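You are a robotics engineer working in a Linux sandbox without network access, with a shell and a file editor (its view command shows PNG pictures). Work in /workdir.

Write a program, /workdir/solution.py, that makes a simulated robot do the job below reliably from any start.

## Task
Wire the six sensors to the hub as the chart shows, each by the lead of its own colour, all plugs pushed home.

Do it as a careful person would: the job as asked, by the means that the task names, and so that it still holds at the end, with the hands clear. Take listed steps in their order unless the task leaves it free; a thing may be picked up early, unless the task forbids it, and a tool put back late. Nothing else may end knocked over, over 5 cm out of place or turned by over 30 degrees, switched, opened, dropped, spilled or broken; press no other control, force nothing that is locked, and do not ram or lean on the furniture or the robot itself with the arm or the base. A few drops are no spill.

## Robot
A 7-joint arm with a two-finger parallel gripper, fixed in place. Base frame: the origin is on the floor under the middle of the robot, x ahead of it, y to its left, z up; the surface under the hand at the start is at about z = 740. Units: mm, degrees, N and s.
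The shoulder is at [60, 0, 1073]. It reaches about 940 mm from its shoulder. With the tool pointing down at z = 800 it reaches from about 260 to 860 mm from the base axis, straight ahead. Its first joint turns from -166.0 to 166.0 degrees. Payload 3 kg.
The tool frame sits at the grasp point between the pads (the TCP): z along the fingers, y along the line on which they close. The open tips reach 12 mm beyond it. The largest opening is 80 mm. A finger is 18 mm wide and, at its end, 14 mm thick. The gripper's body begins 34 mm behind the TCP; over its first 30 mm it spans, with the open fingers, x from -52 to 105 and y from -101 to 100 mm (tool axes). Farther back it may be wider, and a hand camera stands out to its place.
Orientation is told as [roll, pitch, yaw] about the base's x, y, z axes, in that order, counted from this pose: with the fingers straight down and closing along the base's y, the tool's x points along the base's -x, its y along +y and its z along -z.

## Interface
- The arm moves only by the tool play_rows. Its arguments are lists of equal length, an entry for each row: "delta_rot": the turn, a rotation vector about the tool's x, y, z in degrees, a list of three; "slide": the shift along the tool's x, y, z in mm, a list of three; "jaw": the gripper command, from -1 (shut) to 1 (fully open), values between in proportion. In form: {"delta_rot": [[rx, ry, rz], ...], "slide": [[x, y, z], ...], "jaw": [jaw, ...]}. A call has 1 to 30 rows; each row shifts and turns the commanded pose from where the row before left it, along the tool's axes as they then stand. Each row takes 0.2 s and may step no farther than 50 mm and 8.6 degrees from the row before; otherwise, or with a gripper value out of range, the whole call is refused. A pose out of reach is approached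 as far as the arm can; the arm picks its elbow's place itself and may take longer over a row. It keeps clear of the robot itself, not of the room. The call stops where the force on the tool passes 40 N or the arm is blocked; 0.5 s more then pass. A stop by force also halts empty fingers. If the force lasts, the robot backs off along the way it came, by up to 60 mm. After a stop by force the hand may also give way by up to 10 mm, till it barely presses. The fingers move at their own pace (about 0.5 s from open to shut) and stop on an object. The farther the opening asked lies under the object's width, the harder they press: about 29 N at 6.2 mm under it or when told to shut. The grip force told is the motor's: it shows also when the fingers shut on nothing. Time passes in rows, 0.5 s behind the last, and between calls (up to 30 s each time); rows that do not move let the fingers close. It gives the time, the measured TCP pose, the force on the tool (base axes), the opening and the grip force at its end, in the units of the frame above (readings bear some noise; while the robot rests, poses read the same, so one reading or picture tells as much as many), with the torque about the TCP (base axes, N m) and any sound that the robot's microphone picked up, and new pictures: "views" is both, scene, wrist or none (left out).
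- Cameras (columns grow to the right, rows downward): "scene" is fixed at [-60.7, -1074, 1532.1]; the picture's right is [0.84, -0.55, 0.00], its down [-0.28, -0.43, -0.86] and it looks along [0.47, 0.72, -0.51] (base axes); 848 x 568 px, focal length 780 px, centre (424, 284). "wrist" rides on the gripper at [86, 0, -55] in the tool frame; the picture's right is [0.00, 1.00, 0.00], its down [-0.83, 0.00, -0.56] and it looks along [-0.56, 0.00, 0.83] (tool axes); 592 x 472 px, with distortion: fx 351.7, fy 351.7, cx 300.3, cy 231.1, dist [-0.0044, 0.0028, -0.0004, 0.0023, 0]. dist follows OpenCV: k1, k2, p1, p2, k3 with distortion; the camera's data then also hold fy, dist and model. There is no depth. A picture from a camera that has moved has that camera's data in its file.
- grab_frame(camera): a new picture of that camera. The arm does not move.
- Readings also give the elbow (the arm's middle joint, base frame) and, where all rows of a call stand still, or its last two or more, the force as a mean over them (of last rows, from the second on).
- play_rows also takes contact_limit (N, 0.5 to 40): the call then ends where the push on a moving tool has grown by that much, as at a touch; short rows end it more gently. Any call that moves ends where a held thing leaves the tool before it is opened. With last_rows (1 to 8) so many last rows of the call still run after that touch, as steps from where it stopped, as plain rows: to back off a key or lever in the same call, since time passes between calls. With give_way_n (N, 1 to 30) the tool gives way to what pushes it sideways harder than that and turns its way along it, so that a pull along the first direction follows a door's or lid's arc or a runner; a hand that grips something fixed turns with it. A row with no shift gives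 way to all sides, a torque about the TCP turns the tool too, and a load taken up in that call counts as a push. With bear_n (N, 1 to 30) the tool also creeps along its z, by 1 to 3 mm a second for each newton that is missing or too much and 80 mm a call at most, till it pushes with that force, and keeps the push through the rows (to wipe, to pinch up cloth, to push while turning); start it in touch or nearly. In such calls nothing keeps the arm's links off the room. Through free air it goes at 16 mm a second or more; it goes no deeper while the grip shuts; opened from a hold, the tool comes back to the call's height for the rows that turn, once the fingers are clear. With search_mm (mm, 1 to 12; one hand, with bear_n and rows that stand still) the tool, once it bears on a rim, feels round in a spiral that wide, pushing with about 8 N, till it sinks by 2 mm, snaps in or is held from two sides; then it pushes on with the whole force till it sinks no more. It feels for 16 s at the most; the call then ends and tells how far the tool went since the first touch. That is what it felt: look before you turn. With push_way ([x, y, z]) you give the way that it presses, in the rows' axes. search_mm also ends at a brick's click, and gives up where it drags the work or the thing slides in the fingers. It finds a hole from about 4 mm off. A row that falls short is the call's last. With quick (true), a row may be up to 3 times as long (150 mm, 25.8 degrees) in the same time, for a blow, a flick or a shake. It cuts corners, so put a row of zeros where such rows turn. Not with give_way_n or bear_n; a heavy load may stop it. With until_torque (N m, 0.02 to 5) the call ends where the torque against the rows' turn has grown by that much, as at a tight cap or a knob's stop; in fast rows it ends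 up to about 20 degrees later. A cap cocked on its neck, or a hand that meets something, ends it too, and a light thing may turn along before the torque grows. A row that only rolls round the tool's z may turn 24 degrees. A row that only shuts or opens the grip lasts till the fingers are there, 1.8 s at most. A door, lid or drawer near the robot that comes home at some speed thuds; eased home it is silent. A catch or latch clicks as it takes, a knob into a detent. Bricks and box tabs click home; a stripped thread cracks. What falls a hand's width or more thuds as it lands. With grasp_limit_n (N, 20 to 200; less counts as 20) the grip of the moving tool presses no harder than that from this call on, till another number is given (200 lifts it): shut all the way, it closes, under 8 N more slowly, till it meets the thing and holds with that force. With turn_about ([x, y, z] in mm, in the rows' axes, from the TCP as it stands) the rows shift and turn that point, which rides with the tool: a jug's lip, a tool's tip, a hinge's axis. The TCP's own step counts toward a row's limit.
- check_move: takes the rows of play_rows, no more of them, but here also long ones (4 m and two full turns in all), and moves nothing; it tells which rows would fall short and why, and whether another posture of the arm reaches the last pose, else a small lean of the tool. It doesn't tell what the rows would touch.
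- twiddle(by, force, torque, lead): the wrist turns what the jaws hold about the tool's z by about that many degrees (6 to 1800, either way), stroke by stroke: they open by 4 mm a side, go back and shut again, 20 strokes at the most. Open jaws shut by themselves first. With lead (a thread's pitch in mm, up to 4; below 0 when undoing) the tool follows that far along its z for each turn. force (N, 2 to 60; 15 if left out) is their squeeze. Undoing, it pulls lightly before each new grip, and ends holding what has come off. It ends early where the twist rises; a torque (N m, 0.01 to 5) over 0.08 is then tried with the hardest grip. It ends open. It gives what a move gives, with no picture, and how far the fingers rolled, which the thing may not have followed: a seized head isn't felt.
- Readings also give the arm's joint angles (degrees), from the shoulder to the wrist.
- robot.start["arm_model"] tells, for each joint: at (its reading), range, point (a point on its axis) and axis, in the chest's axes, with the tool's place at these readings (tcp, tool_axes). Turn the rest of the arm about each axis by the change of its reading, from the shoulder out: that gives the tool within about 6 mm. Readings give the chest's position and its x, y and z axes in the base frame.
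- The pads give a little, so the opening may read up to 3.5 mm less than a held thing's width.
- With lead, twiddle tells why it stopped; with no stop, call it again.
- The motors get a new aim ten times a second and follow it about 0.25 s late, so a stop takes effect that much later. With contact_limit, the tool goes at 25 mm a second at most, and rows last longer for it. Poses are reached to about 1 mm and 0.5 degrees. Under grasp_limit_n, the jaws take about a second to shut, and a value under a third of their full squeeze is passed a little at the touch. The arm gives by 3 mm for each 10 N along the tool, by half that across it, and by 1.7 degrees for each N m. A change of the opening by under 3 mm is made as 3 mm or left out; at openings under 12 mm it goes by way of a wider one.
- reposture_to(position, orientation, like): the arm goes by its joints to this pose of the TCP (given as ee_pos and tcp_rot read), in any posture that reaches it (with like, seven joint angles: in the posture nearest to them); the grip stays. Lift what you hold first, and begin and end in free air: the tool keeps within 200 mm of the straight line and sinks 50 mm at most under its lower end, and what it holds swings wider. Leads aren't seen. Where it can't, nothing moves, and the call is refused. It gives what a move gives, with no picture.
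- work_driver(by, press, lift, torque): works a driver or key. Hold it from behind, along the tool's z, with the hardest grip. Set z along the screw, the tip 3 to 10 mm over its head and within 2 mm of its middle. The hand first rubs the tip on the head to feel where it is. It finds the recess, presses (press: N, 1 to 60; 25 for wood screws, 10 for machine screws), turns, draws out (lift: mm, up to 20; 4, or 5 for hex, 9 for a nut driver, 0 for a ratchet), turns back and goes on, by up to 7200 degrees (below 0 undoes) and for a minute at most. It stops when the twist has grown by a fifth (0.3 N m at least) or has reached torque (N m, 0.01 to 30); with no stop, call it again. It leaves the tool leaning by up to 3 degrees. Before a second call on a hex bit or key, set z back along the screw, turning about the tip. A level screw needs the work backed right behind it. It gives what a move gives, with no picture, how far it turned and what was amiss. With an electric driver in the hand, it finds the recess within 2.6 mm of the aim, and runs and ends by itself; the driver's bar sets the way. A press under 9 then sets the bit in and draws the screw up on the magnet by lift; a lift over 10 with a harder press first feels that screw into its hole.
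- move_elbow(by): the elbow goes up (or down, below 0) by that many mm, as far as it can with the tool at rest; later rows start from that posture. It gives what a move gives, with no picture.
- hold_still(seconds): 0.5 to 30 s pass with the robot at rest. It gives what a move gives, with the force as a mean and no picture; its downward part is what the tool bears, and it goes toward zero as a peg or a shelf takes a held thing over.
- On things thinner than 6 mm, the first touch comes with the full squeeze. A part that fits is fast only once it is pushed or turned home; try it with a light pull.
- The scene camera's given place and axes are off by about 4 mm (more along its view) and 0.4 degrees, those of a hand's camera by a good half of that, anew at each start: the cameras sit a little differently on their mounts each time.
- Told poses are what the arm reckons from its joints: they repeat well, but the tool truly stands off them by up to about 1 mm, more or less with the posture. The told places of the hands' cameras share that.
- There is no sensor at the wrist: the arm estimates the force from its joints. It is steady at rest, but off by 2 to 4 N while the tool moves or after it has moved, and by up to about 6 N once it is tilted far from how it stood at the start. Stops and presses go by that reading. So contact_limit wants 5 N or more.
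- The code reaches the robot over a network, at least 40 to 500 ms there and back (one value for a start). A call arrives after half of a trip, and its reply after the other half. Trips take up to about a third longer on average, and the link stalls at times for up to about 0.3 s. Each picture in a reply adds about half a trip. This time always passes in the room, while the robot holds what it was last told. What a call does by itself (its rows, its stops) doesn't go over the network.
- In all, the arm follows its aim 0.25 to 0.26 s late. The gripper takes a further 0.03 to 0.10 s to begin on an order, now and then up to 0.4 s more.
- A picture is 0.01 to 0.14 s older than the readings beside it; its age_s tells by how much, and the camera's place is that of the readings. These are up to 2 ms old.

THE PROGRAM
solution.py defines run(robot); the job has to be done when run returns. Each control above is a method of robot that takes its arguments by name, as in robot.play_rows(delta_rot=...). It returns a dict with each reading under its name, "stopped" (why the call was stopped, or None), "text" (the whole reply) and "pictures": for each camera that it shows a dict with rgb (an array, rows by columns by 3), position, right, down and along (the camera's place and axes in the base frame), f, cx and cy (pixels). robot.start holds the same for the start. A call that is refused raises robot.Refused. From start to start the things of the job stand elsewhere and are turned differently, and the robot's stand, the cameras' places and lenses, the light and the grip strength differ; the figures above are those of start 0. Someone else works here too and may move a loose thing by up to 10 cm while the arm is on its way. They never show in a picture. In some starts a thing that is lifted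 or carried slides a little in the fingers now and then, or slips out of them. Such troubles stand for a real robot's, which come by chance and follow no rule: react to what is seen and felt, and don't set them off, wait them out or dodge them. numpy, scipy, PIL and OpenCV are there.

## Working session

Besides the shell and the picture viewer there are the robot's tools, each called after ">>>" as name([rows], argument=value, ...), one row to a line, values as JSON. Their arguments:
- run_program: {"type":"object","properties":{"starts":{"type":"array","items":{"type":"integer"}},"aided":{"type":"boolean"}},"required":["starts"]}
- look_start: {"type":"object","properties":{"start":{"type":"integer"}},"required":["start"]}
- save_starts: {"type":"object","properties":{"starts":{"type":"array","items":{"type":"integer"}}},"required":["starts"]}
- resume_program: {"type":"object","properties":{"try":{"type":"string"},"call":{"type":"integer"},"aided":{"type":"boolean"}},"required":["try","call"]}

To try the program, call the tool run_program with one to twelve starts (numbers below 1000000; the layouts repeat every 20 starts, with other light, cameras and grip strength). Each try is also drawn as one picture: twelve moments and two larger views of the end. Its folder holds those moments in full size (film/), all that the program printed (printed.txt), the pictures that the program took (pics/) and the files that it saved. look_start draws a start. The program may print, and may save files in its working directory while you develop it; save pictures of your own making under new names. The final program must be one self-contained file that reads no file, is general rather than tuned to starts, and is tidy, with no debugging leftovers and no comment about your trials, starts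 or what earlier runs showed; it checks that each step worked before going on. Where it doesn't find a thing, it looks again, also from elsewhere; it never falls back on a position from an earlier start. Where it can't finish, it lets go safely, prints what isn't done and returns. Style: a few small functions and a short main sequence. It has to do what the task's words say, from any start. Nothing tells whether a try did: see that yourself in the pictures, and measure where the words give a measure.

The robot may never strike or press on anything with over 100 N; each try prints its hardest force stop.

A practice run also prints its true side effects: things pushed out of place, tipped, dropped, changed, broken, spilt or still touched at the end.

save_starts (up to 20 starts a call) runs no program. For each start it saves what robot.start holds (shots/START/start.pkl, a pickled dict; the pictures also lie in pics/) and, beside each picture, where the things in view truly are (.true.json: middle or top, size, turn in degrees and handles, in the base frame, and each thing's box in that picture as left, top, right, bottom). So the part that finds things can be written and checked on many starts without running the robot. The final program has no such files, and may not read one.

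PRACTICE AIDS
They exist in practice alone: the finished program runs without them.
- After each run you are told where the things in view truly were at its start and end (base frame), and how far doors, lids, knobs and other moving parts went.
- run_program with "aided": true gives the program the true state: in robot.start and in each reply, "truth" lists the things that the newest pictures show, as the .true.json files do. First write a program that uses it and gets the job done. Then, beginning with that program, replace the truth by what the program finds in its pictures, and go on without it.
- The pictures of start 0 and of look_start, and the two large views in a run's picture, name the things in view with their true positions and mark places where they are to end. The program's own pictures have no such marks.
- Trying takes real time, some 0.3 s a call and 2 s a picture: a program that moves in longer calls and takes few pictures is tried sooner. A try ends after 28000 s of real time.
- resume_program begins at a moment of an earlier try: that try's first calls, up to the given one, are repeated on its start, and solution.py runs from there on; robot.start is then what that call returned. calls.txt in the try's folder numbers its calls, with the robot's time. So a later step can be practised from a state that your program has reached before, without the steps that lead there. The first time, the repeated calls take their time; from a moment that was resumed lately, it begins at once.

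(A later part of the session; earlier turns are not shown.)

>>> run_program(starts=[0], aided=true)

```text
start 0: the program ran to its end; ended at 34 s after 32 calls; force stops 0; side effects: sr white lead b is still touched; picture: runs/002_start0/film.png
truly, at the start (base frame, mm): blue lead middle [507.0, 26.0, 743.0]; blue plug middle [599.0, 115.0, 747.0], turned -60.0 degrees; blue plug middle [631.0, 59.0, 747.0], turned -60.0 degrees; green lead middle [573.0, 248.0, 743.0]; green plug middle [701.0, 234.0, 747.0], turned -111.0 degrees; green plug middle [678.0, 174.0, 747.0], turned -111.0 degrees; red lead middle [519.0, -88.0, 743.0]; red plug middle [611.0, 1.0, 747.0], turned -61.0 degrees; red plug middle [643.0, -54.0, 747.0], turned -61.0 degrees; yellow lead middle [541.0, -448.0, 744.0]; yellow plug middle [667.0, -472.0, 747.0], turned -113.0 degrees; yellow plug middle [639.0, -530.0, 747.0], turned -115.0 degrees; white lead middle [517.0, -253.0, 743.0]; white plug middle [627.0, -187.0, 747.0], turned -74.0 degrees; white plug middle [645.0, -248.0, 747.0], turned -74.0 degrees; orange lead middle [566.0, -371.0, 745.0]
truly, at the end (base frame, mm): blue lead middle [507.0, 26.0, 743.0]; blue plug middle [599.0, 115.0, 747.0], turned -60.0 degrees; blue plug middle [631.0, 59.0, 747.0], turned -60.0 degrees; green lead middle [573.0, 248.0, 743.0]; green plug middle [701.0, 234.0, 747.0], turned -111.0 degrees; green plug middle [678.0, 174.0, 747.0], turned -111.0 degrees; red lead middle [519.0, -88.0, 743.0]; red plug middle [611.0, 1.0, 747.0], turned -61.0 degrees; red plug middle [643.0, -54.0, 747.0], turned -61.0 degrees; yellow lead middle [541.0, -448.0, 744.0]; yellow plug middle [667.0, -472.0, 747.0],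 turned -113.0 degrees; yellow plug middle [639.0, -530.0, 747.0], turned -115.0 degrees; white lead middle [518.0, -246.0, 753.0]; white plug middle [627.0, -186.0, 747.0], turned -74.0 degrees; white plug middle [645.0, -248.0, 789.0], turned -90.0 degrees; orange lead middle [566.0, -371.0, 745.0]
 'orange lead']
go [660   0 810] -> 8.6 [660.5, -0.5, 810.6] [0.2, -19.9, 0.0] [0.2, -1.4, -0.6] 79.9 0.1 None
['blue lead', 'blue plug', 'blue plug', 'green lead', 'green plug', 'green plug', 'red lead', 'red plug', 'red plug', 'yellow lead', 'yellow plug', 'yellow plug', 'white lead', 'white plug', 'white plug', 'orange lead']
go [660 120 810] -> 10.7 [659.6, 120.5, 810.4] [0.2, -19.8, -0.1] [-1.2, -0.5, -0.2] 79.9 0.1 None
['blue lead', 'blue plug', 'blue plug', 'green lead', 'green plug', 'green plug', 'red lead', 'red plug', 'red plug', 'yellow lead', 'yellow plug', 'yellow plug', 'white lead', 'white plug', 'white plug', 'orange lead']
taken dict_keys(['stopped', 'text', 'taken', 'truth', 'pictures'])
go [560  60 860] -> 13.4 [560.2, 59.9, 859.3] [-0.4, -30.3, 0.1] [-1.4, -0.8, -1.0] 79.9 0.1 None
go [ 560 -140  860] -> 15.6 [560.4, -139.6, 859.5] [0.2, -29.7, 0.2] [-1.7, -0.5, -2.3] 79.9 0.0 None
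go [ 560 -340  860] -> 18.0 [559.5, -341.0, 860.3] [0.0, -30.0, -0.2] [-0.4, -0.5, -0.9] 79.9 0.1 None
go [ 560 -340  900] -> 20.2 [559.9, -339.3, 899.6] [-0.1, -0.2, -0.2] [-0.8, -0.9, -1.8] 79.9 0.0 None
go [ 643.1 -248.6  833.5] -> 23.0 [642.0, -248.8, 833.4] [0.0, -0.1, 16.3] [-0.3, -1.0, -1.5] 35.8 0.0 None
go [ 643.1 -248.6  793.5] -> 24.8 [642.9, -247.8, 793.4] [-0.1, -17.7, 16.1] [0.0, -1.1, -1.9] 35.8 0.1 None
go [ 643.1 -248.6  745.5] -> 27.9 [643.0, -249.4, 754.5] [0.4, -18.0, 15.9] [-1.1, -0.2, 0.7] 35.8 0.1 stopped in row 2: the force on the tool changed by as much as was asked; the commanded pose now lies on the row's line, as far along as the tool got
t: 27.9
ee_pos: [643.0, -249.4, 754.5]
tcp_rot: [0.4, -18.0, 15.9]
contact_force: [-1.1, -0.2, 0.7]
moment: [-0.03, 0.17, 0.12]
grip_width: 35.8
grip_force: 0.1
joint angles: [-48.9, 45.4, 22.9, 114.4, -11.4, 11.2, -39.0]
elbow: [266.9, -189.0, 1240.9]
joints allow a turn about the tool's z of: [210.0, -210.0]
chest position: [0.0, -0.0, 1072.9]
chest axes: [[1.0, 0.0, 0.0], [0.0, 1.0, 0.0], [0.0, 0.0, 1.0]]
stopped in row 2: the force on the tool changed by as much as was asked; the commanded pose now lies on the row's line, as far along as the tool got
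go [ 643.  -249.4  756. ] -> 30.4 [643.5, -248.4, 755.6] [0.0, -18.3, 16.0] [-2.1, -0.9, 0.2] 35.8 0.1 None
go [ 643.5 -248.4  755.6] -> 31.6 [643.5, -248.4, 755.5] [-0.4, -17.9, 16.1] [-1.9, -1.4, -0.2] 14.2 28.2 None
go [ 643.5 -248.4  795.5] -> 33.4 [643.3, -248.6, 796.0] [0.5, -18.2, -0.4] [-2.2, -0.5, -0.7] 14.2 28.9 None
48.45636057853699
```

```bash
cd /workdir; ls; ls -R tr* | head -80
```

```text
dev
pics
runs
shots
solution.py
start0
vls: cannot access 'tr*': No such file or directory
```

```bash
cd /workdir; ls -R runs | head -90 | tr '\n' ' '; cat runs/002_start0/calls.txt | cut -c1-200 | head; python3 -c "
import pickle,cv2,numpy as np,glob
f=sorted(glob.glob('runs/002_start0/**/snap*.pkl',recursive=True))
I=[list(pickle.load(open(x,'rb'))['pictures'].values())[0]['rgb'][:,:,::-1] for x in f]
W=[i for i in I if i.shape[0]==472]; S=[i for i in I if i.shape[0]!=472]
print(len(W),len(S))
cv2.imwrite('v/a.png',np.vstack([np.hstack([W[0],W[2],W[4]]),np.hstack(W[5:8])]))
cv2.imwrite('v/b.png',np.vstack([np.hstack(W[8:11]),np.hstack([W[11],W[12],W[1]])]))
"
```

```text
runs: 002_start0  runs/002_start0: calls.txt film film.png pics printed.txt snap01.pkl snap02.pkl snap03.pkl snap04.pkl snap05.pkl snap06.pkl snap07.pkl snap08.pkl snap09.pkl snap10.pkl snap11.pkl snap12.pkl snap13.pkl snap14.pkl snap15.pkl snap16.pkl snap17.pkl solution.py  runs/002_start0/film: 00_0s.png 01_7s.png 02_11s.png 03_11s.png 04_18s.png 05_20s.png 06_28s.png 07_29s.png 08_34s.png 09_34s.png 10_34s.png 11_34s.png  runs/002_start0/pics: 000_scene.json 000_scene.png 000_wrist.json 000_wrist.png 002_wrist.json 002_wrist.png 004_wrist.json 004_wrist.png 007_wrist.json 007_wrist.png 009_wrist.json 009_wrist.png 011_wrist.json 011_wrist.png 012_scene.json 012_scene.png 014_wrist.json 014_wrist.png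 016_wrist.json 016_wrist.png 019_wrist.json 019_wrist.png 021_scene.json 021_scene.png 023_wrist.json 023_wrist.png 025_wrist.json 025_wrist.png 028_wrist.json 028_wrist.png 029_scene.json 029_scene.png 032_wrist.json 032_wrist.png 034_wrist.json 034_wrist.png 036_scene.json 036_scene.png 1 2.7 s play_rows
2 2.9 s grab_frame
3 4.7 s play_rows
4 4.9 s grab_frame
5 6.6 s play_rows
6 6.9 s grab_frame
7 8.6 s play_rows
8 8.9 s grab_frame
9 10.7 s play_rows
10 11.0 s grab_frame
13 4
```

View /workdir/v/a.png

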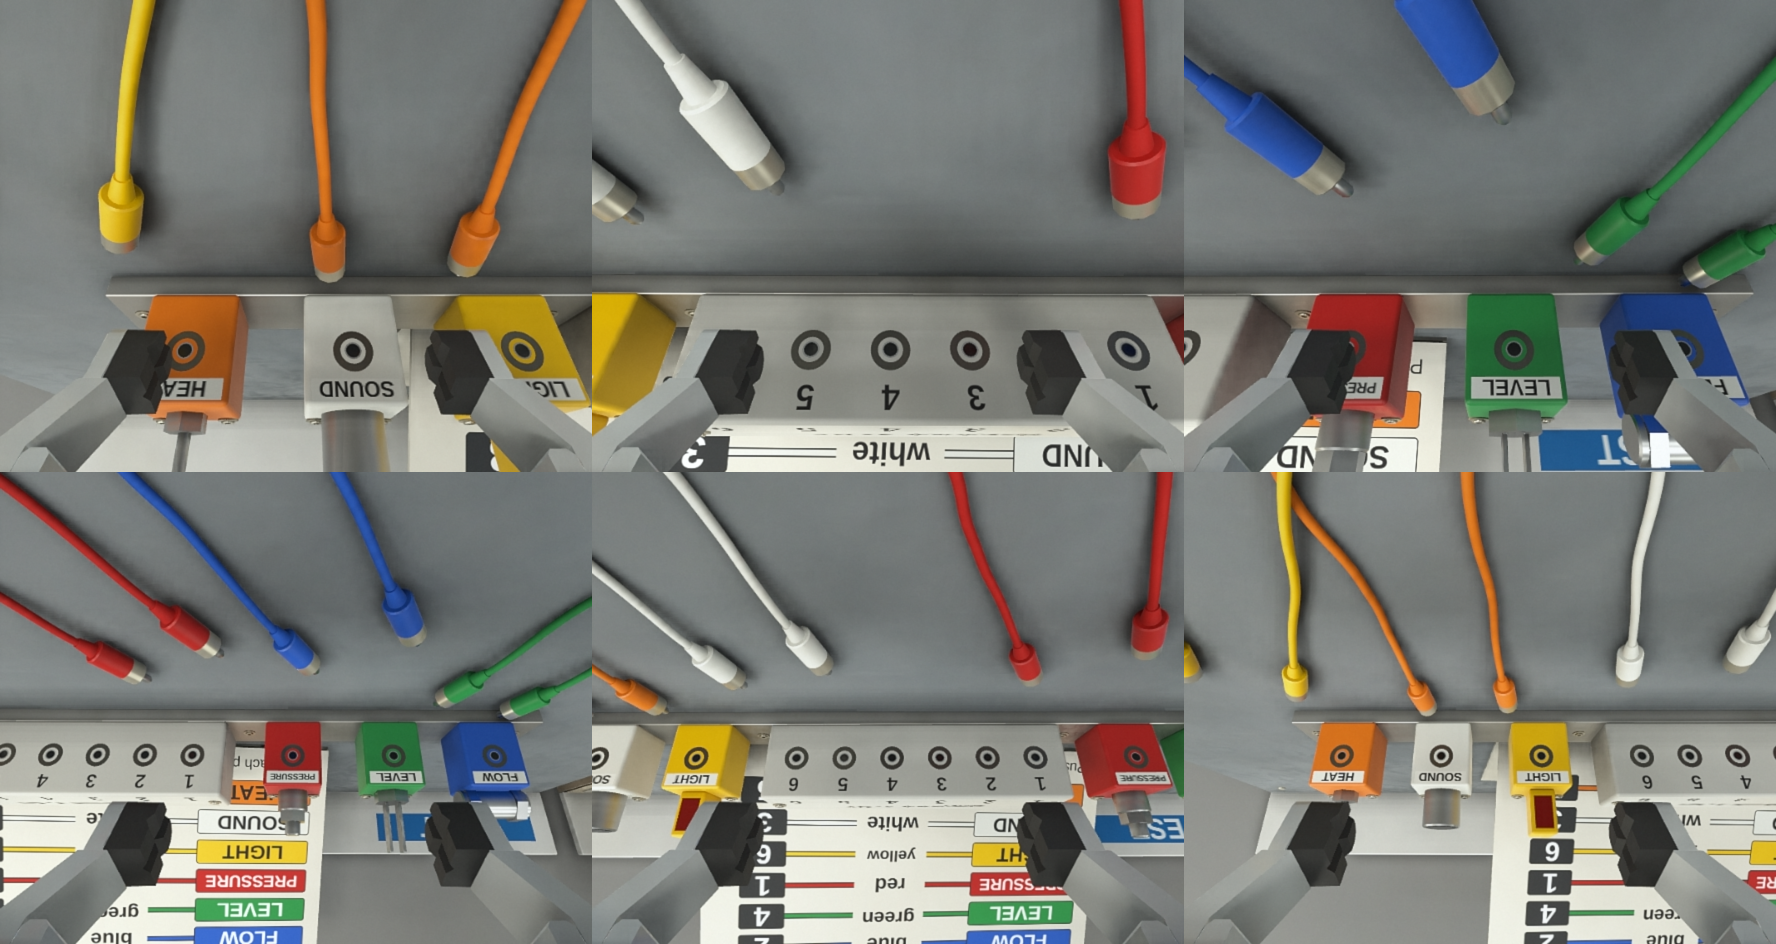

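View /workdir/v/b.png

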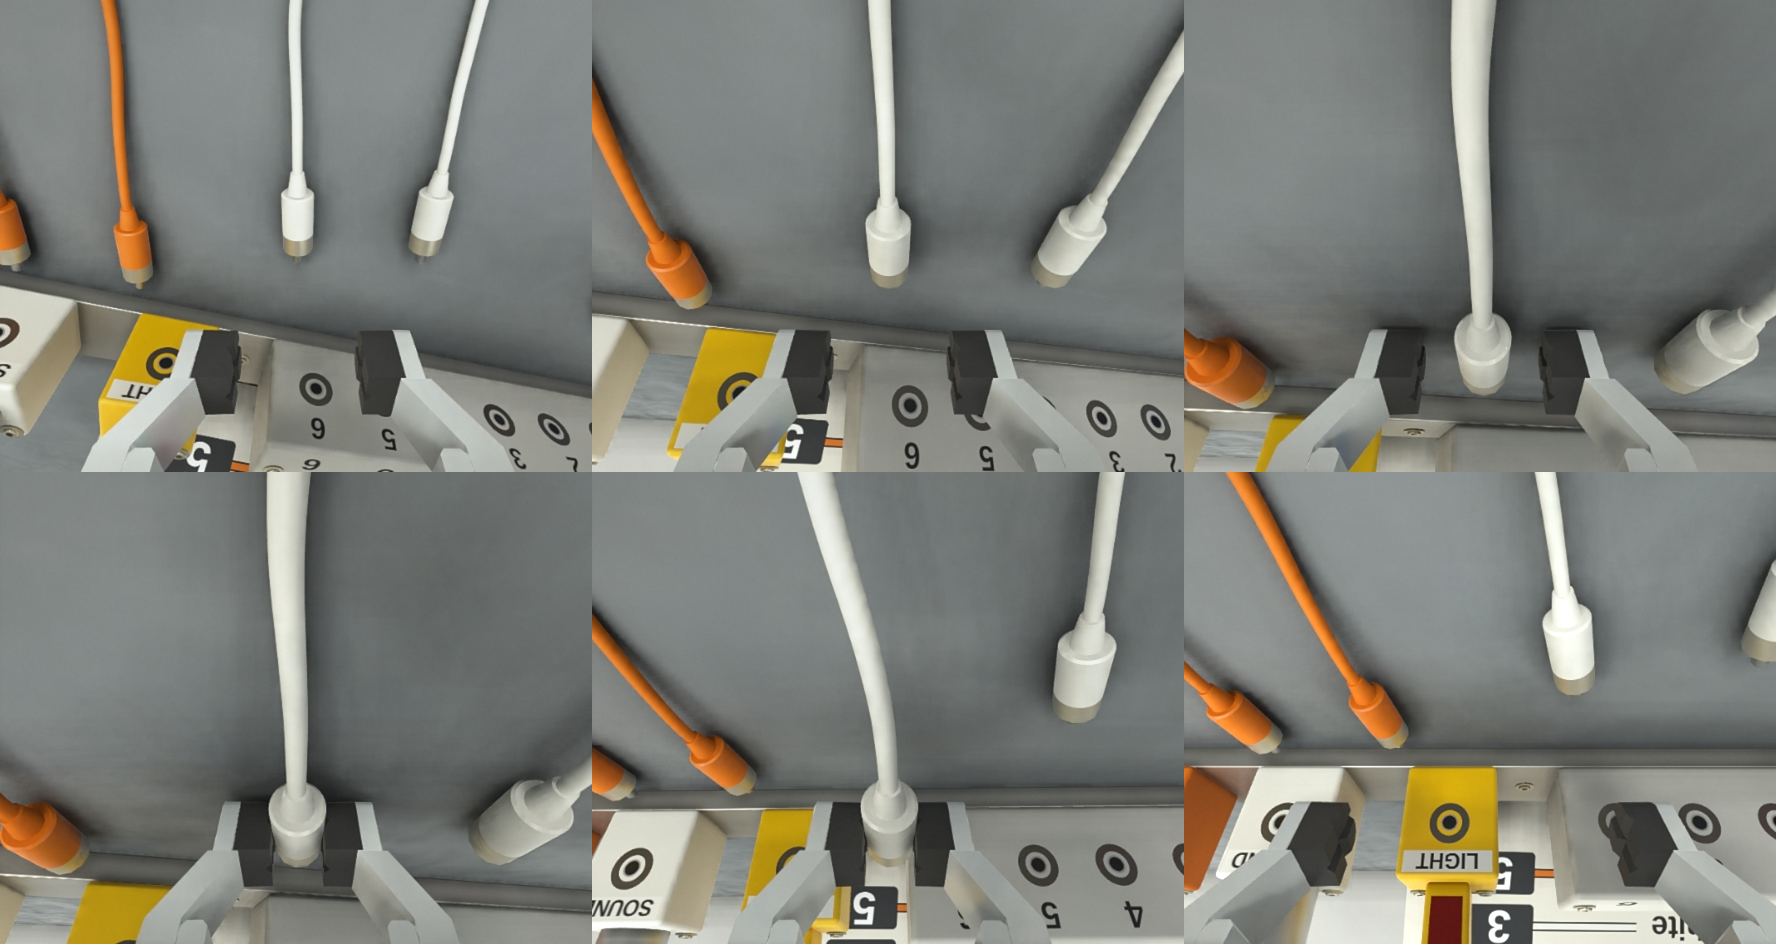

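View /workdir/runs/002_start0/film.png

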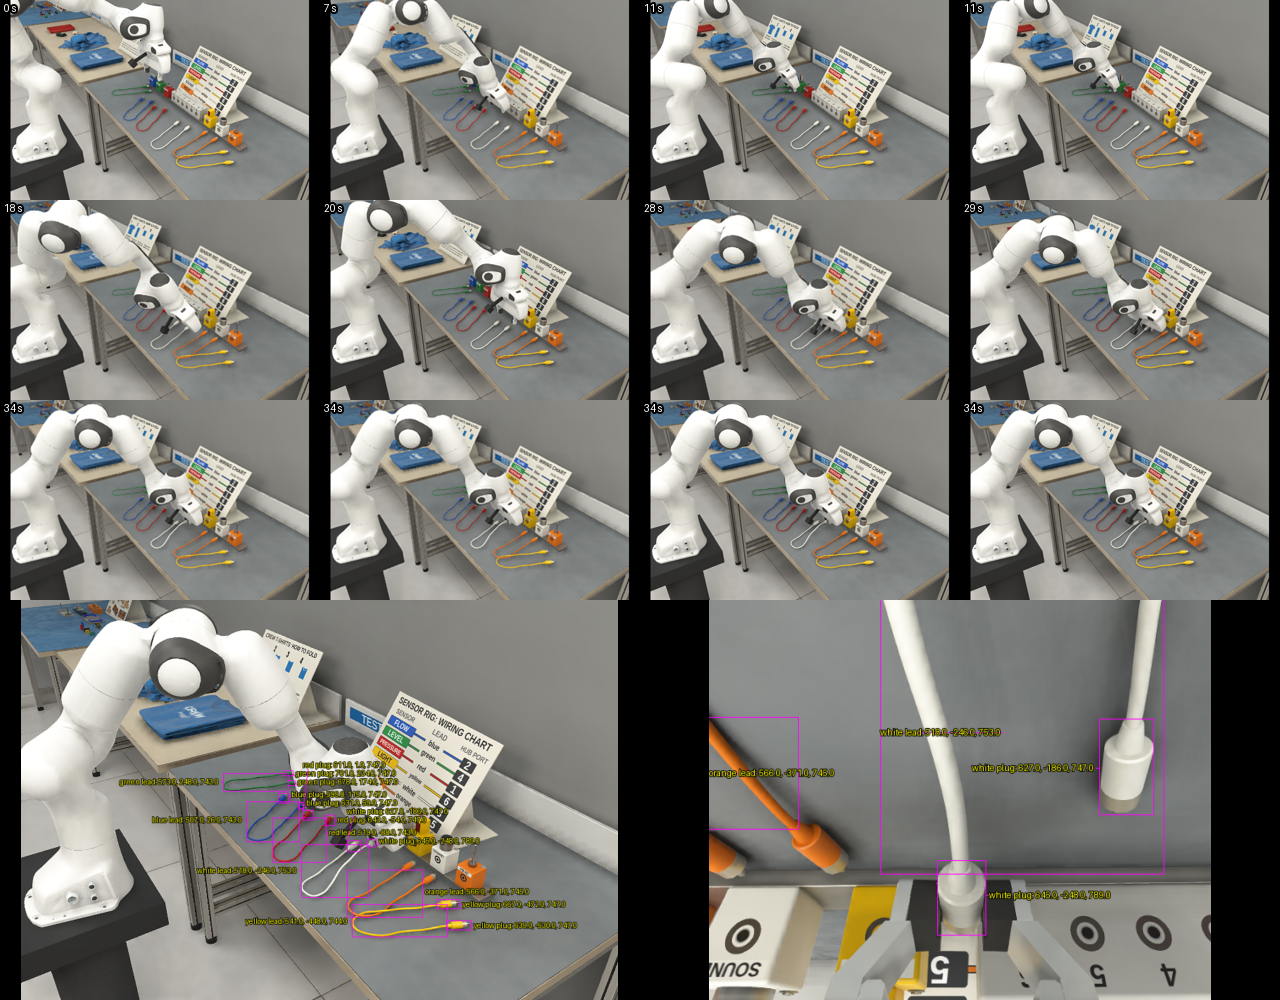

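```bash
cd /workdir; cat > dev/geo.py <<'EOF'
import pickle,cv2,numpy as np,glob,json
from scipy.optimize import least_squares
from scipy.spatial.transform import Rotation as Rot
from scipy import ndimage as ndi
def load(run,n): return pickle.load(open(f'runs/{run}/snap{n:02d}.pkl','rb'))
def cam(p): return np.array(p['position']),np.array([p['right'],p['down'],p['along']]).T
def KD(p): return np.array([[p['f'],0,p['cx']],[0,p.get('fy',p['f']),p['cy']],[0,0,1]]),np.array(p.get('dist',np.zeros(5)),float)
def proj(p,X,e=np.zeros(6)):
    c,R=cam(p); c=c+R@e[:3]; R=R@Rot.from_rotvec(e[3:],degrees=True).as_matrix()
    return cv2.projectPoints((np.atleast_2d(X)-c)@R,np.zeros(3),np.zeros(3),*KD(p))[0][:,0]
def ray(p,uv,e=np.zeros(6)):
    c,R=cam(p); c=c+R@e[:3]; R=R@Rot.from_rotvec(e[3:],degrees=True).as_matrix()
    n=cv2.undistortPoints(np.array([[uv]],float),*KD(p))[0,0]
    return c,R@np.r_[n,1]
def hit(p,uv,ax,val,e=np.zeros(6)):
    c,d=ray(p,uv,e); return c+d*(val-c[ax])/d[ax]
def rings(p):
    g=cv2.resize(p['rgb'].max(2),None,fx=4,fy=4,interpolation=cv2.INTER_CUBIC).astype(np.float32)
    bg=cv2.morphologyEx(cv2.GaussianBlur(g,(0,0),3),cv2.MORPH_CLOSE,np.ones((71,71)))
    m=(g<0.72*bg).astype(np.uint8)
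    cs,h=cv2.findContours(m,cv2.RETR_TREE,cv2.CHAIN_APPROX_NONE); out=[]
    for c,hh in zip(cs,h[0]):
        if len(c)<100 or hh[2]<0 or h[0][hh[2]][2]<0: continue
        el=cv2.fitEllipse(c); a=cv2.contourArea(c)
        if abs(a/(np.pi*el[1][0]*el[1][1]/4)-1)>.005: continue
        c2=cs[hh[2]];c3=cs[h[0][hh[2]][2]]
        out.append(((np.array(el[0])+.5)/4-.5,[(x[:,0]+.5)/4-.5 for x in (c,c2,c3)]))
    return out
if __name__=='__main__':
    obs=[]
    for n in range(1,18):
        s=load('002_start0',n)
        if 'wrist' not in s['pictures']: continue
        p=s['pictures']['wrist']
        c,R=cam(p); print(n,np.round(s['R'].T@(c-s['p']),2),np.round((s['R'].T@R)[:,2],4))
        for uv,cs in rings(p):
            X=hit(p,uv,0,738); obs.append((p,uv,X,cs))
    ys=sorted(o[2][1] for o in obs); g=[[ys[0]]]
    for y in ys[1:]:
        if y-g[-1][-1]>12:g.append([])
        g[-1].append(y)
    Y=np.array([np.mean(x) for x in g]); print(Y,[len(x) for x in g])
    idx=[np.argmin(abs(Y-o[2][1])) for o in obs]
    def res(x): return np.concatenate([proj(o[0],[x[6]+x[7]*x[10+i]/1000,x[10+i],x[8]+x[9]*x[10+i]/1000],x[:6])[0]-o[1] for o,i in zip(obs,idx)]+[x[:3]/2*.5,x[3:6]/.25*.5])
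    r=least_squares(res,np.r_[np.zeros(6),738,0,768,0,Y]); np.set_printoptions(precision=2,suppress=True,linewidth=150)
    print(r.x,np.std(r.fun)); print(np.diff(r.x[10:])); print(np.sqrt(np.diag(np.linalg.inv(r.jac.T@r.jac)))*.5)
    x=r.x
    for o,i in list(zip(obs,idx))[:10]:
        C=hit(o[0],o[1],0,x[6],x[:6])
        print([round(np.mean([np.linalg.norm(hit(o[0],q,0,x[6],x[:6])-C) for q in c[::5]]),2) for c in o[3]])
    np.save('dev/e.npy',x)
EOF
python3 dev/geo.py; python3 -c "
import cv2,numpy as np
a=cv2.imread('runs/002_start0/pics/029_scene.png')[150:420,370:640]
b=cv2.imread('shots/5/pics/000_scene.png')[0:200,160:360]
c=cv2.imread('runs/002_start0/pics/011_wrist.png')[20:220,0:200]
cv2.imwrite('v/a.png',np.hstack([cv2.resize(x,(600,600),interpolation=cv2.INTER_CUBIC) for x in (a,b,c)]))"
```

```text
1 [ 86.17   1.33 -54.59] [-0.5624 -0.0023  0.8269]
2 [ 85.44   0.56 -54.72] [-0.5613  0.0018  0.8276]
3 [ 85.65   0.8  -55.06] [-5.604e-01  1.000e-04  8.282e-01]
4 [ 85.33   0.59 -55.13] [-5.612e-01  5.000e-04  8.276e-01]
5 [ 85.4    0.12 -54.77] [-0.5625 -0.0023  0.8268]
7 [ 85.23   0.99 -55.14] [-5.617e-01  3.000e-04  8.273e-01]
8 [ 85.68   0.15 -54.86] [-0.5631 -0.0047  0.8264]
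9 [ 85.85   0.94 -55.11] [-0.5628 -0.0023  0.8266]
11 [ 85.75   0.72 -55.25] [-5.612e-01 -6.000e-04  8.277e-01]
12 [ 86.1   -0.1  -55.09] [-0.5615 -0.0009  0.8274]
13 [ 85.51   0.53 -55.01] [-0.5613 -0.0022  0.8277]
15 [ 85.67   0.44 -55.  ] [-5.621e-01 -5.000e-04  8.271e-01]
16 [ 85.3    0.79 -54.99] [-0.5621 -0.001   0.827 ]
[-460.03068241 -377.89292142 -295.82662815 -213.47217501 -176.66099628
 -139.14670995  -98.32479501  -58.34953423  -24.71431091   56.64442302
  135.54971433  218.70298359] [1, 3, 4, 4, 4, 5, 5, 4, 4, 2, 2, 1]
[  -0.96    0.24   -3.46   -0.07    0.2     0.01  725.93   -0.51  782.91   -0.04 -456.05 -375.88 -296.12 -215.91 -178.15 -140.19 -102.2   -64.23
  -26.25   53.68  133.74  213.71] 0.2037964596868299
[80.17 79.76 80.21 37.75 37.96 37.99 37.97 37.98 79.93 80.06 79.96]
[1.33 0.94 0.62 0.07 0.05 0.04 0.58 1.18 1.05 0.46 1.37 1.32 1.32 1.3  1.31 1.31 1.35 1.4  1.3  1.32 1.32 1.33]
[np.float64(9.44), np.float64(5.98), np.float64(3.53)]
[np.float64(9.43), np.float64(6.0), np.float64(3.64)]
[np.float64(9.42), np.float64(6.01), np.float64(3.53)]
[np.float64(9.47), np.float64(5.98), np.float64(3.49)]
[np.float64(9.43), np.float64(6.03), np.float64(3.48)]
[np.float64(9.43), np.float64(6.01), np.float64(3.46)]
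[np.float64(9.42), np.float64(6.03), np.float64(3.43)]
[np.float64(9.41), np.float64(6.01), np.float64(3.47)]
[np.float64(9.3), np.float64(6.1), np.float64(3.2)]
[np.float64(9.16), np.float64(6.18), np.float64(3.07)]
```

View /workdir/v/a.png

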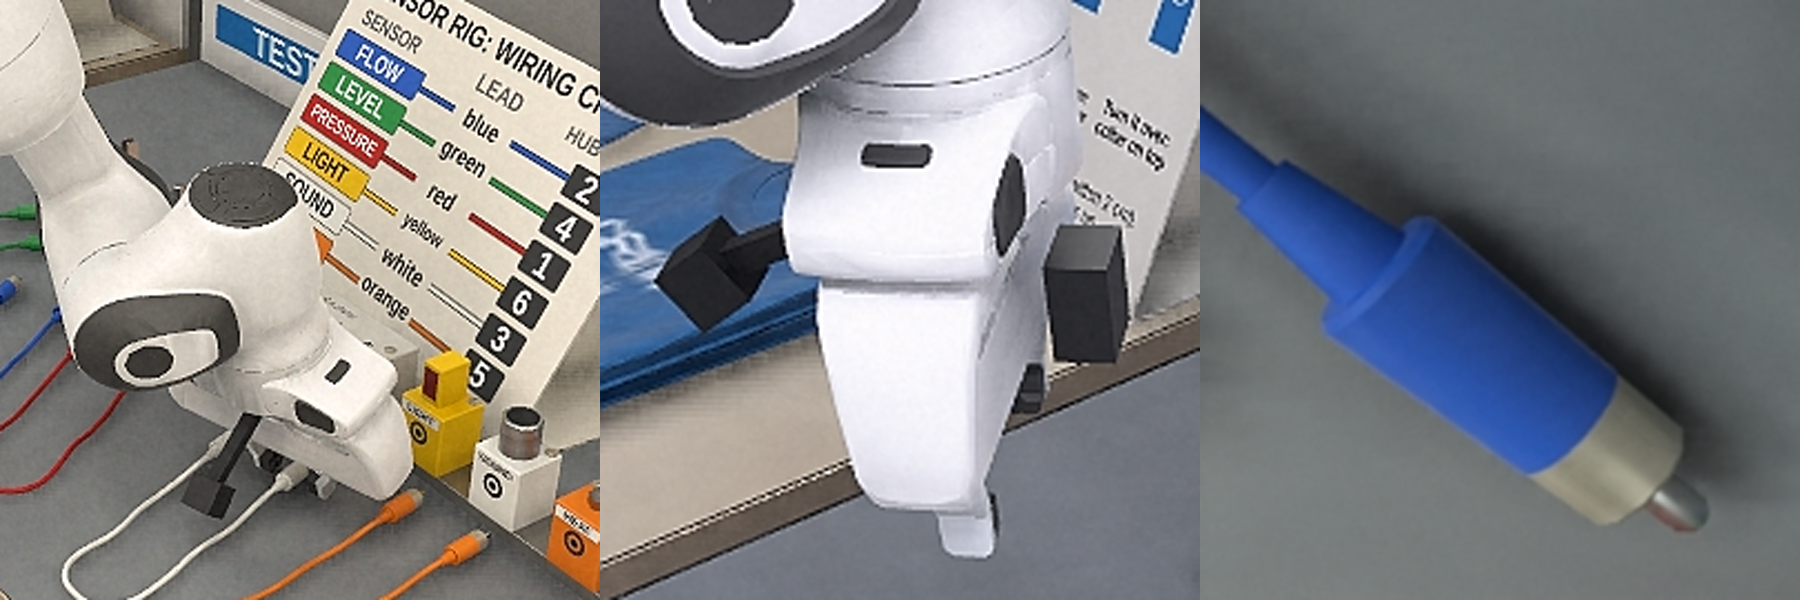

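```bash
cd /workdir; cat > dev/geo2.py <<'EOF'
from geo import *
np.set_printoptions(precision=1,suppress=True,linewidth=150)
e=np.load('dev/e.npy')[:6]
W=lambda n: load('002_start0',n)['pictures']['wrist']
# orthographic views of plugs on plane z=747.5, 8 px/mm
def ortho(p,c,yaw,z=747.5):
    u=np.array([np.cos(np.radians(yaw)),np.sin(np.radians(yaw)),0]); v=np.array([-u[1],u[0],0])
    a,b=np.meshgrid(np.arange(-40,40,.125),np.arange(-15,15,.125))
    X=np.r_[c,z]+a[...,None]*u+b[...,None]*v
    uv=proj(p,X.reshape(-1,3),e).reshape(*a.shape,2).astype(np.float32)
    im=cv2.remap(p['rgb'][:,:,::-1],uv[...,0],uv[...,1],cv2.INTER_CUBIC)
    for k in range(-40,40,5):
        cv2.line(im,((k+40)*8,0),((k+40)*8,30 if k%10 else 50),(0,255,255),1)
        if k%10==0: cv2.putText(im,str(k),((k+40)*8,235),0,.4,(0,255,255))
    return im
ims=[ortho(W(5),[631,59],30),ortho(W(11),[645,-248],16),ortho(W(5),[678,174],-21),ortho(W(7),[611,1],29)]
# rig front ortho
def front(p,x=726,y0=0):
    a,b=np.meshgrid(np.arange(y0+160,y0-160,-.5),np.arange(900,730,-.5))
    X=np.stack([a*0+x,a,b],-1)
    uv=proj(p,X.reshape(-1,3),e).reshape(*a.shape,2).astype(np.float32)
    im=cv2.remap(p['rgb'][:,:,::-1],uv[...,0],uv[...,1],cv2.INTER_CUBIC)
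    for z in range(740,900,20): cv2.putText(im,str(z),(0,(900-z)*2),0,.4,(0,255,255)); im[(900-z)*2,::6]=(0,255,255)
    return im
cv2.imwrite('v/a.png',np.vstack([np.hstack(ims[:2]),np.hstack(ims[2:]),np.hstack([front(W(7),726,100),front(W(9),726,-340)]),np.hstack([front(W(7),748,100),front(W(9),748,-340)])]))
EOF
PYTHONPATH=dev python3 dev/geo2.py
```

```text
Traceback (most recent call last):
  File "/workdir/dev/geo2.py", line 1, in <module>
    from geo import *
  File "/workdir/dev/geo.py", line 1, in <module>
    import pickle,cv2,numpy as np,glob,json
ModuleNotFoundError: No module named 'cv2'
```

View /workdir/v/a.png

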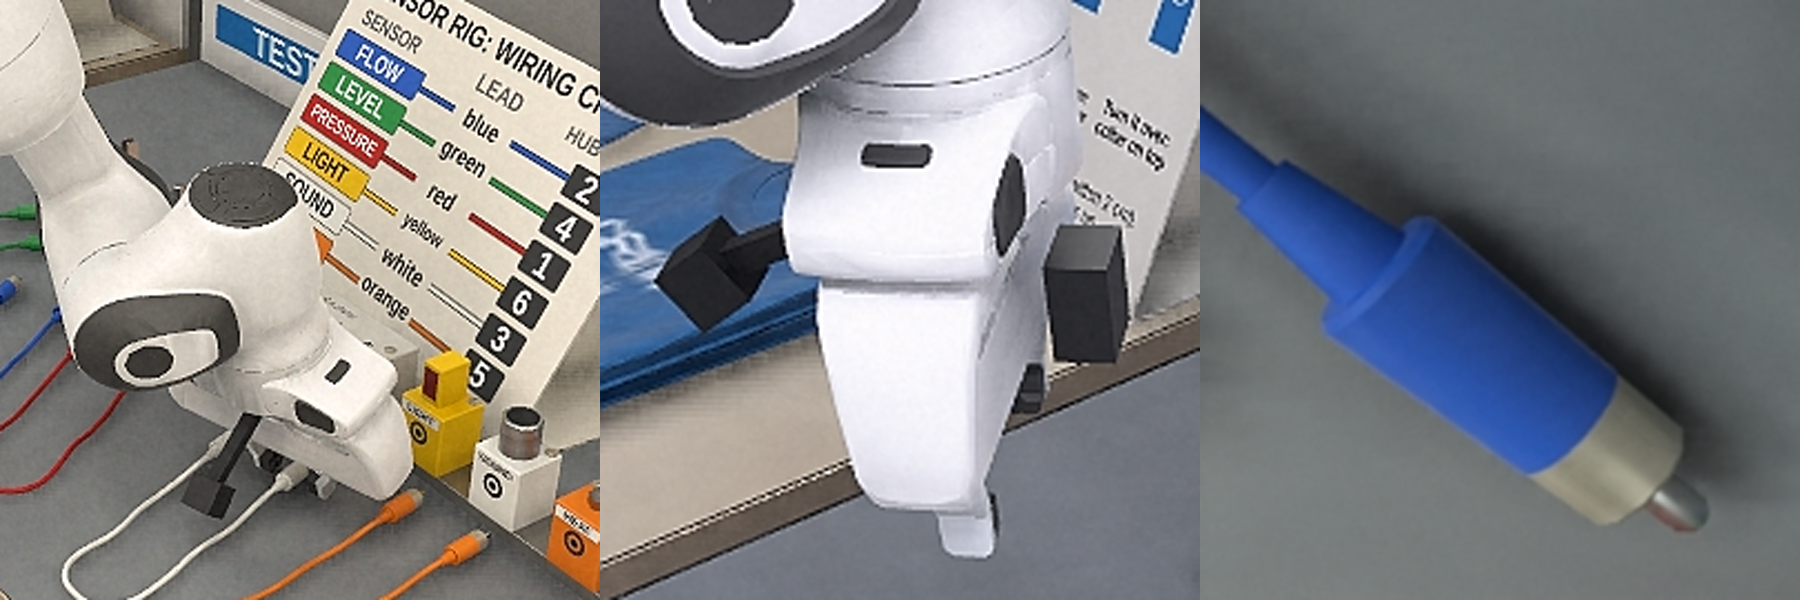

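```bash
cd /workdir; python3 dev/geo2.py
```

```text
(no output)
```

View /workdir/v/a.png

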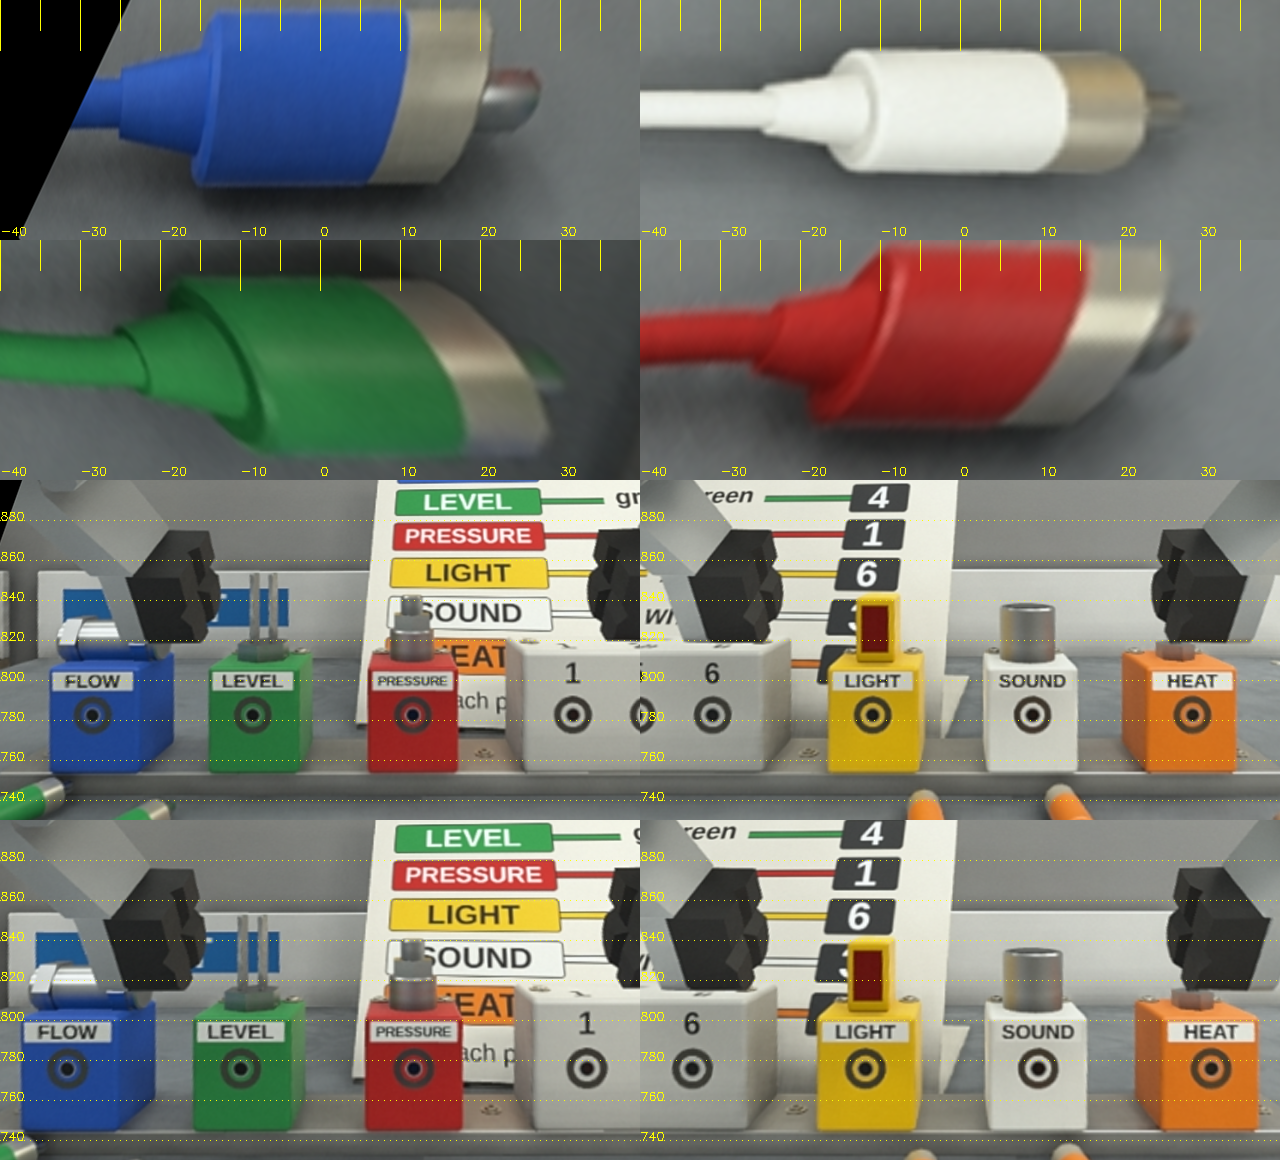

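```bash
cd /workdir; cat > dev/base.py <<'EOF'
import numpy as np, cv2, pickle, time
from scipy.spatial.transform import Rotation as Rot
R0=np.diag([-1.,1,-1])
def ori(yaw,lean,roll=0): return Rot.from_euler('xyz',[roll,-lean,yaw],degrees=True).as_matrix()@R0
class Arm:
    def __init__(s,robot):
        s.r=robot; s.jaw=1.; s.n=0; s.take(robot.start); s.sync()
    def sync(s): s.p,s.R=s.mp,s.mR
    def take(s,o):
        s.o=o; s.mp=np.array(o['ee_pos'],float); s.mR=Rot.from_euler('xyz',o['tcp_rot'],degrees=True).as_matrix()@R0
        return o
    def rows(s,p,R,step=40,turn=7):
        rv=Rot.from_matrix(s.R.T@R).as_rotvec(); d=np.array(p,float)-s.p
        n=int(max(1,np.ceil(np.linalg.norm(d)/step),np.ceil(np.degrees(np.linalg.norm(rv))/turn)))
        return [list(map(float,np.degrees(rv)/n))]*n,[list(map(float,(s.R@Rot.from_rotvec(rv*i/n).as_matrix()).T@d/n)) for i in range(n)]
    def go(s,p,R,jaw=None,step=40,still=0,**k):
        if jaw is not None: s.jaw=jaw
        a,b=s.rows(p,R,step); a=a+[[0,0,0]]*still; b=b+[[0,0,0]]*still
        for i in range(0,len(a),30):
            o=s.take(s.r.play_rows(delta_rot=a[i:i+30],slide=b[i:i+30],jaw=[s.jaw]*len(a[i:i+30]),**k))
        s.p,s.R=np.array(p,float),R
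        print(o['t'],np.round(p,1),'err',np.round(s.mp-p,1),np.round(Rot.from_matrix(s.mR@R.T).as_rotvec(degrees=True),1),'F',o['contact_force'],o['grip_width'],o['grip_force'],(o['stopped'] or '')[:50],{k:v for k,v in o.items() if 'sound' in k or 'hear' in k})
        if o['stopped']: s.sync()
        return o
    def snap(s,cam='wrist'):
        o=s.r.grab_frame(camera=cam); s.n+=1
        pickle.dump(dict(o,p=s.mp,R=s.mR),open(f'snap{s.n:02d}.pkl','wb'))
        return o
EOF
cat dev/base.py > solution.py; cat >> solution.py <<'EOF'
def run(robot):
    a=Arm(robot)
    T=robot.start['truth']
    for k,(i,y,lean) in enumerate([(14,-375.9,18),(13,-102.2,18),(10,-215.9,18),(11,-296,18)]):
        t=T[i]; c=np.array(t['centre']); yaw=t['yaw']+90; print(t)
        u=np.array([np.cos(np.radians(yaw)),np.sin(np.radians(yaw)),0])
        g=c-4*u; g[2]=755.3
        a.go(g+[0,0,80],ori(yaw,0),jaw=-0.25,still=2); a.snap()
        a.go(g+[0,0,30],ori(yaw,lean),still=2); a.snap()
        a.go(g,a.R,step=8)
        a.go(a.p,a.R,jaw=-1)
        a.go(a.p+[0,0,40],a.R)
        P=np.array([726-30,y,783+7.8]); R=ori(0,lean)
        a.go(P-[20,0,0],R,step=25,still=3); print(a.snap()['truth'][i])
        if k in(0,3):
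            for d in (-2,1,3,5,7,9,11,13):
                o=a.go(P+[d,0,0],R,step=4,still=2)
                if 'click' in o['text']: print(o['text']); 
        else:
            o=a.go(P+[14,0,0],R,step=3,contact_limit=25); print(o['text'][-300:])
        print(a.snap()['truth'][i]); a.snap('scene')
        a.go(P+[8,0,0],R)
        a.go(a.p,R,jaw=-.4)
        a.go(a.p+[-20,0,60],R,still=2); T=a.snap()['truth']; print(T[i])
EOF
```

```text
(no output)
```

>>> run_program(starts=[0], aided=true)

```text
start 0: the program ran to its end; ended at 100 s after 78 calls; force stops 0; side effects: none; picture: runs/003_start0/film.png
truly, at the start (base frame, mm): blue lead middle [507.0, 26.0, 743.0]; blue plug middle [599.0, 115.0, 747.0], turned -60.0 degrees; blue plug middle [631.0, 59.0, 747.0], turned -60.0 degrees; green lead middle [573.0, 248.0, 743.0]; green plug middle [701.0, 234.0, 747.0], turned -111.0 degrees; green plug middle [678.0, 174.0, 747.0], turned -111.0 degrees; red lead middle [519.0, -88.0, 743.0]; red plug middle [611.0, 1.0, 747.0], turned -61.0 degrees; red plug middle [643.0, -54.0, 747.0], turned -61.0 degrees; yellow lead middle [541.0, -448.0, 744.0]; yellow plug middle [667.0, -472.0, 747.0], turned -113.0 degrees; yellow plug middle [639.0, -530.0, 747.0], turned -115.0 degrees; white lead middle [517.0, -253.0, 743.0]; white plug middle [627.0, -187.0, 747.0], turned -74.0 degrees; white plug middle [645.0, -248.0, 747.0], turned -74.0 degrees; orange lead middle [566.0, -371.0, 745.0]
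truly, at the end (base frame, mm): blue lead middle [507.0, 26.0, 743.0]; blue plug middle [599.0, 115.0, 747.0], turned -60.0 degrees; blue plug middle [631.0, 59.0, 747.0], turned -60.0 degrees; green lead middle [573.0, 248.0, 743.0]; green plug middle [701.0, 234.0, 747.0], turned -111.0 degrees; green plug middle [678.0, 174.0, 747.0], turned -111.0 degrees; red lead middle [519.0, -88.0, 743.0]; red plug middle [611.0, 1.0, 747.0], turned -61.0 degrees; red plug middle [643.0, -54.0, 747.0], turned -61.0 degrees; yellow lead middle [587.0, -255.0, 762.0]; yellow plug middle [709.0, -215.0, 782.0], turned -89.0 degrees; yellow plug middle [709.0, -295.0, 782.0], turned -90.0 degrees; white lead middle [588.0, -191.0, 753.0]; white plug middle [709.0, -101.0, 782.0], turned -89.0 degrees; white plug middle [679.0, -333.0, 749.0], turned -134.0 degrees; orange lead middle [573.0, -320.0, 747.0]
.9  850.8] err [ 1.3  0.1 -0.3] [-0.1  0.2  0.2] F [-0.7, -0.6, -1.6] 24.0 0.1  {}
{'name': 'yellow plug', 'centre': [709.0, -215.0, 782.0], 'size': [15.0, 15.0, 52.0], 'yaw': -89.0, 'tilt': 91, 'foot_top_z': [773.0, 790.0]}
{'name': 'yellow plug', 'centre': [637.0, -531.0, 748.0], 'size': [15.0, 15.0, 52.0], 'yaw': -142.0, 'tilt': 90, 'foot_top_z': [739.0, 756.0]}
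72.9 [ 634.5 -527.8  835.3] err [ 0.7 -0.2 -0.6] [0.1 0.1 0.1] F [0.8, -0.2, 0.0] 30.0 0.0  {}
75.1 [ 634.5 -527.8  785.3] err [ 1.3 -0.1 -0.5] [-0.1  0.   0.2] F [-0.6, -0.5, -1.2] 30.0 0.0  {}
77.1 [ 634.5 -527.8  755.3] err [ 1.4  0.2 -0.5] [-0.1  0.   0.2] F [0.0, 0.0, -0.3] 30.0 0.0  {}
78.2 [ 634.5 -527.8  755.3] err [ 1.2  0.2 -0.6] [-0.1  0.   0.2] F [-0.2, 0.0, -0.3] 14.2 28.9  {}
79.4 [ 634.5 -527.8  795.3] err [ 1.1  0.1 -0.5] [-0.1  0.   0.2] F [-0.3, -0.9, -2.0] 14.2 28.7  {}
82.8 [ 676.  -296.   790.8] err [ 0.7  0.2 -0.1] [ 0.1  0.3 -0.2] F [0.1, -1.4, -2.4] 14.2 28.7  {}
{'name': 'yellow plug', 'centre': [681.0, -296.0, 783.0], 'size': [15.0, 15.0, 52.0], 'yaw': -91.0, 'tilt': 90, 'foot_top_z': [775.0, 792.0]}
85.4 [ 694.  -296.   790.8] err [0.5 0.3 0.3] [-0.2 -0.1  0.3] F [-1.3, 0.1, -2.3] 14.2 29.1  {}
86.8 [ 697.  -296.   790.8] err [-0.4  1.  -1.2] [-0.   0.1  0.5] F [-4.8, 1.7, -3.1] 14.2 28.9  {}
88.1 [ 699.  -296.   790.8] err [-1.4  1.  -1.4] [-0.   0.1  0.4] F [-7.5, 1.7, -2.2] 14.2 28.8  {}
89.5 [ 701.  -296.   790.8] err [-1.8  1.1 -1.3] [-0.   0.2  0.5] F [-9.4, 2.4, -2.1] 14.2 29.1  {}
90.9 [ 703.  -296.   790.8] err [-3.2  0.9 -1.2] [-0.   0.2  0.4] F [-12.8, 2.6, -1.4] 14.2 29.1  {}
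92.3 [ 705.  -296.   790.8] err [-1.8  0.8 -1.2] [-0.   0.2  0.5] F [-9.9, 2.2, -2.2] 14.2 29.0  {'heard': 'snap'}
93.7 [ 707.  -296.   790.8] err [-2.3  1.  -1.2] [-0.   0.1  0.4] F [-10.5, 2.1, -1.8] 14.2 28.3  {}
95.1 [ 709.  -296.   790.8] err [-4.3  1.  -1.2] [-0.   0.2  0.4] F [-14.8, 3.0, -0.9] 14.2 29.2  {}
{'name': 'yellow plug', 'centre': [709.0, -295.0, 782.0], 'size': [15.0, 15.0, 52.0], 'yaw': -90.0, 'tilt': 89, 'foot_top_z': [773.0, 791.0]}
96.9 [ 704.  -296.   790.8] err [ 0.7  1.  -1.3] [-0.1 -0.   0.4] F [-0.7, 0.2, -4.4] 14.2 28.9  {}
98.0 [ 704.  -296.   790.8] err [0.7 0.4 0.2] [-0.1  0.  -0. ] F [-1.9, -0.3, -1.8] 24.0 0.1  {}
99.6 [ 684.  -296.   850.8] err [ 0.6  0.1 -0.2] [-0.1  0.  -0. ] F [-0.1, -1.9, -2.0] 24.0 0.1  {}
{'name': 'yellow plug', 'centre': [709.0, -295.0, 782.0], 'size': [15.0, 15.0, 52.0], 'yaw': -90.0, 'tilt': 89, 'foot_top_z': [773.0, 791.0]}
```

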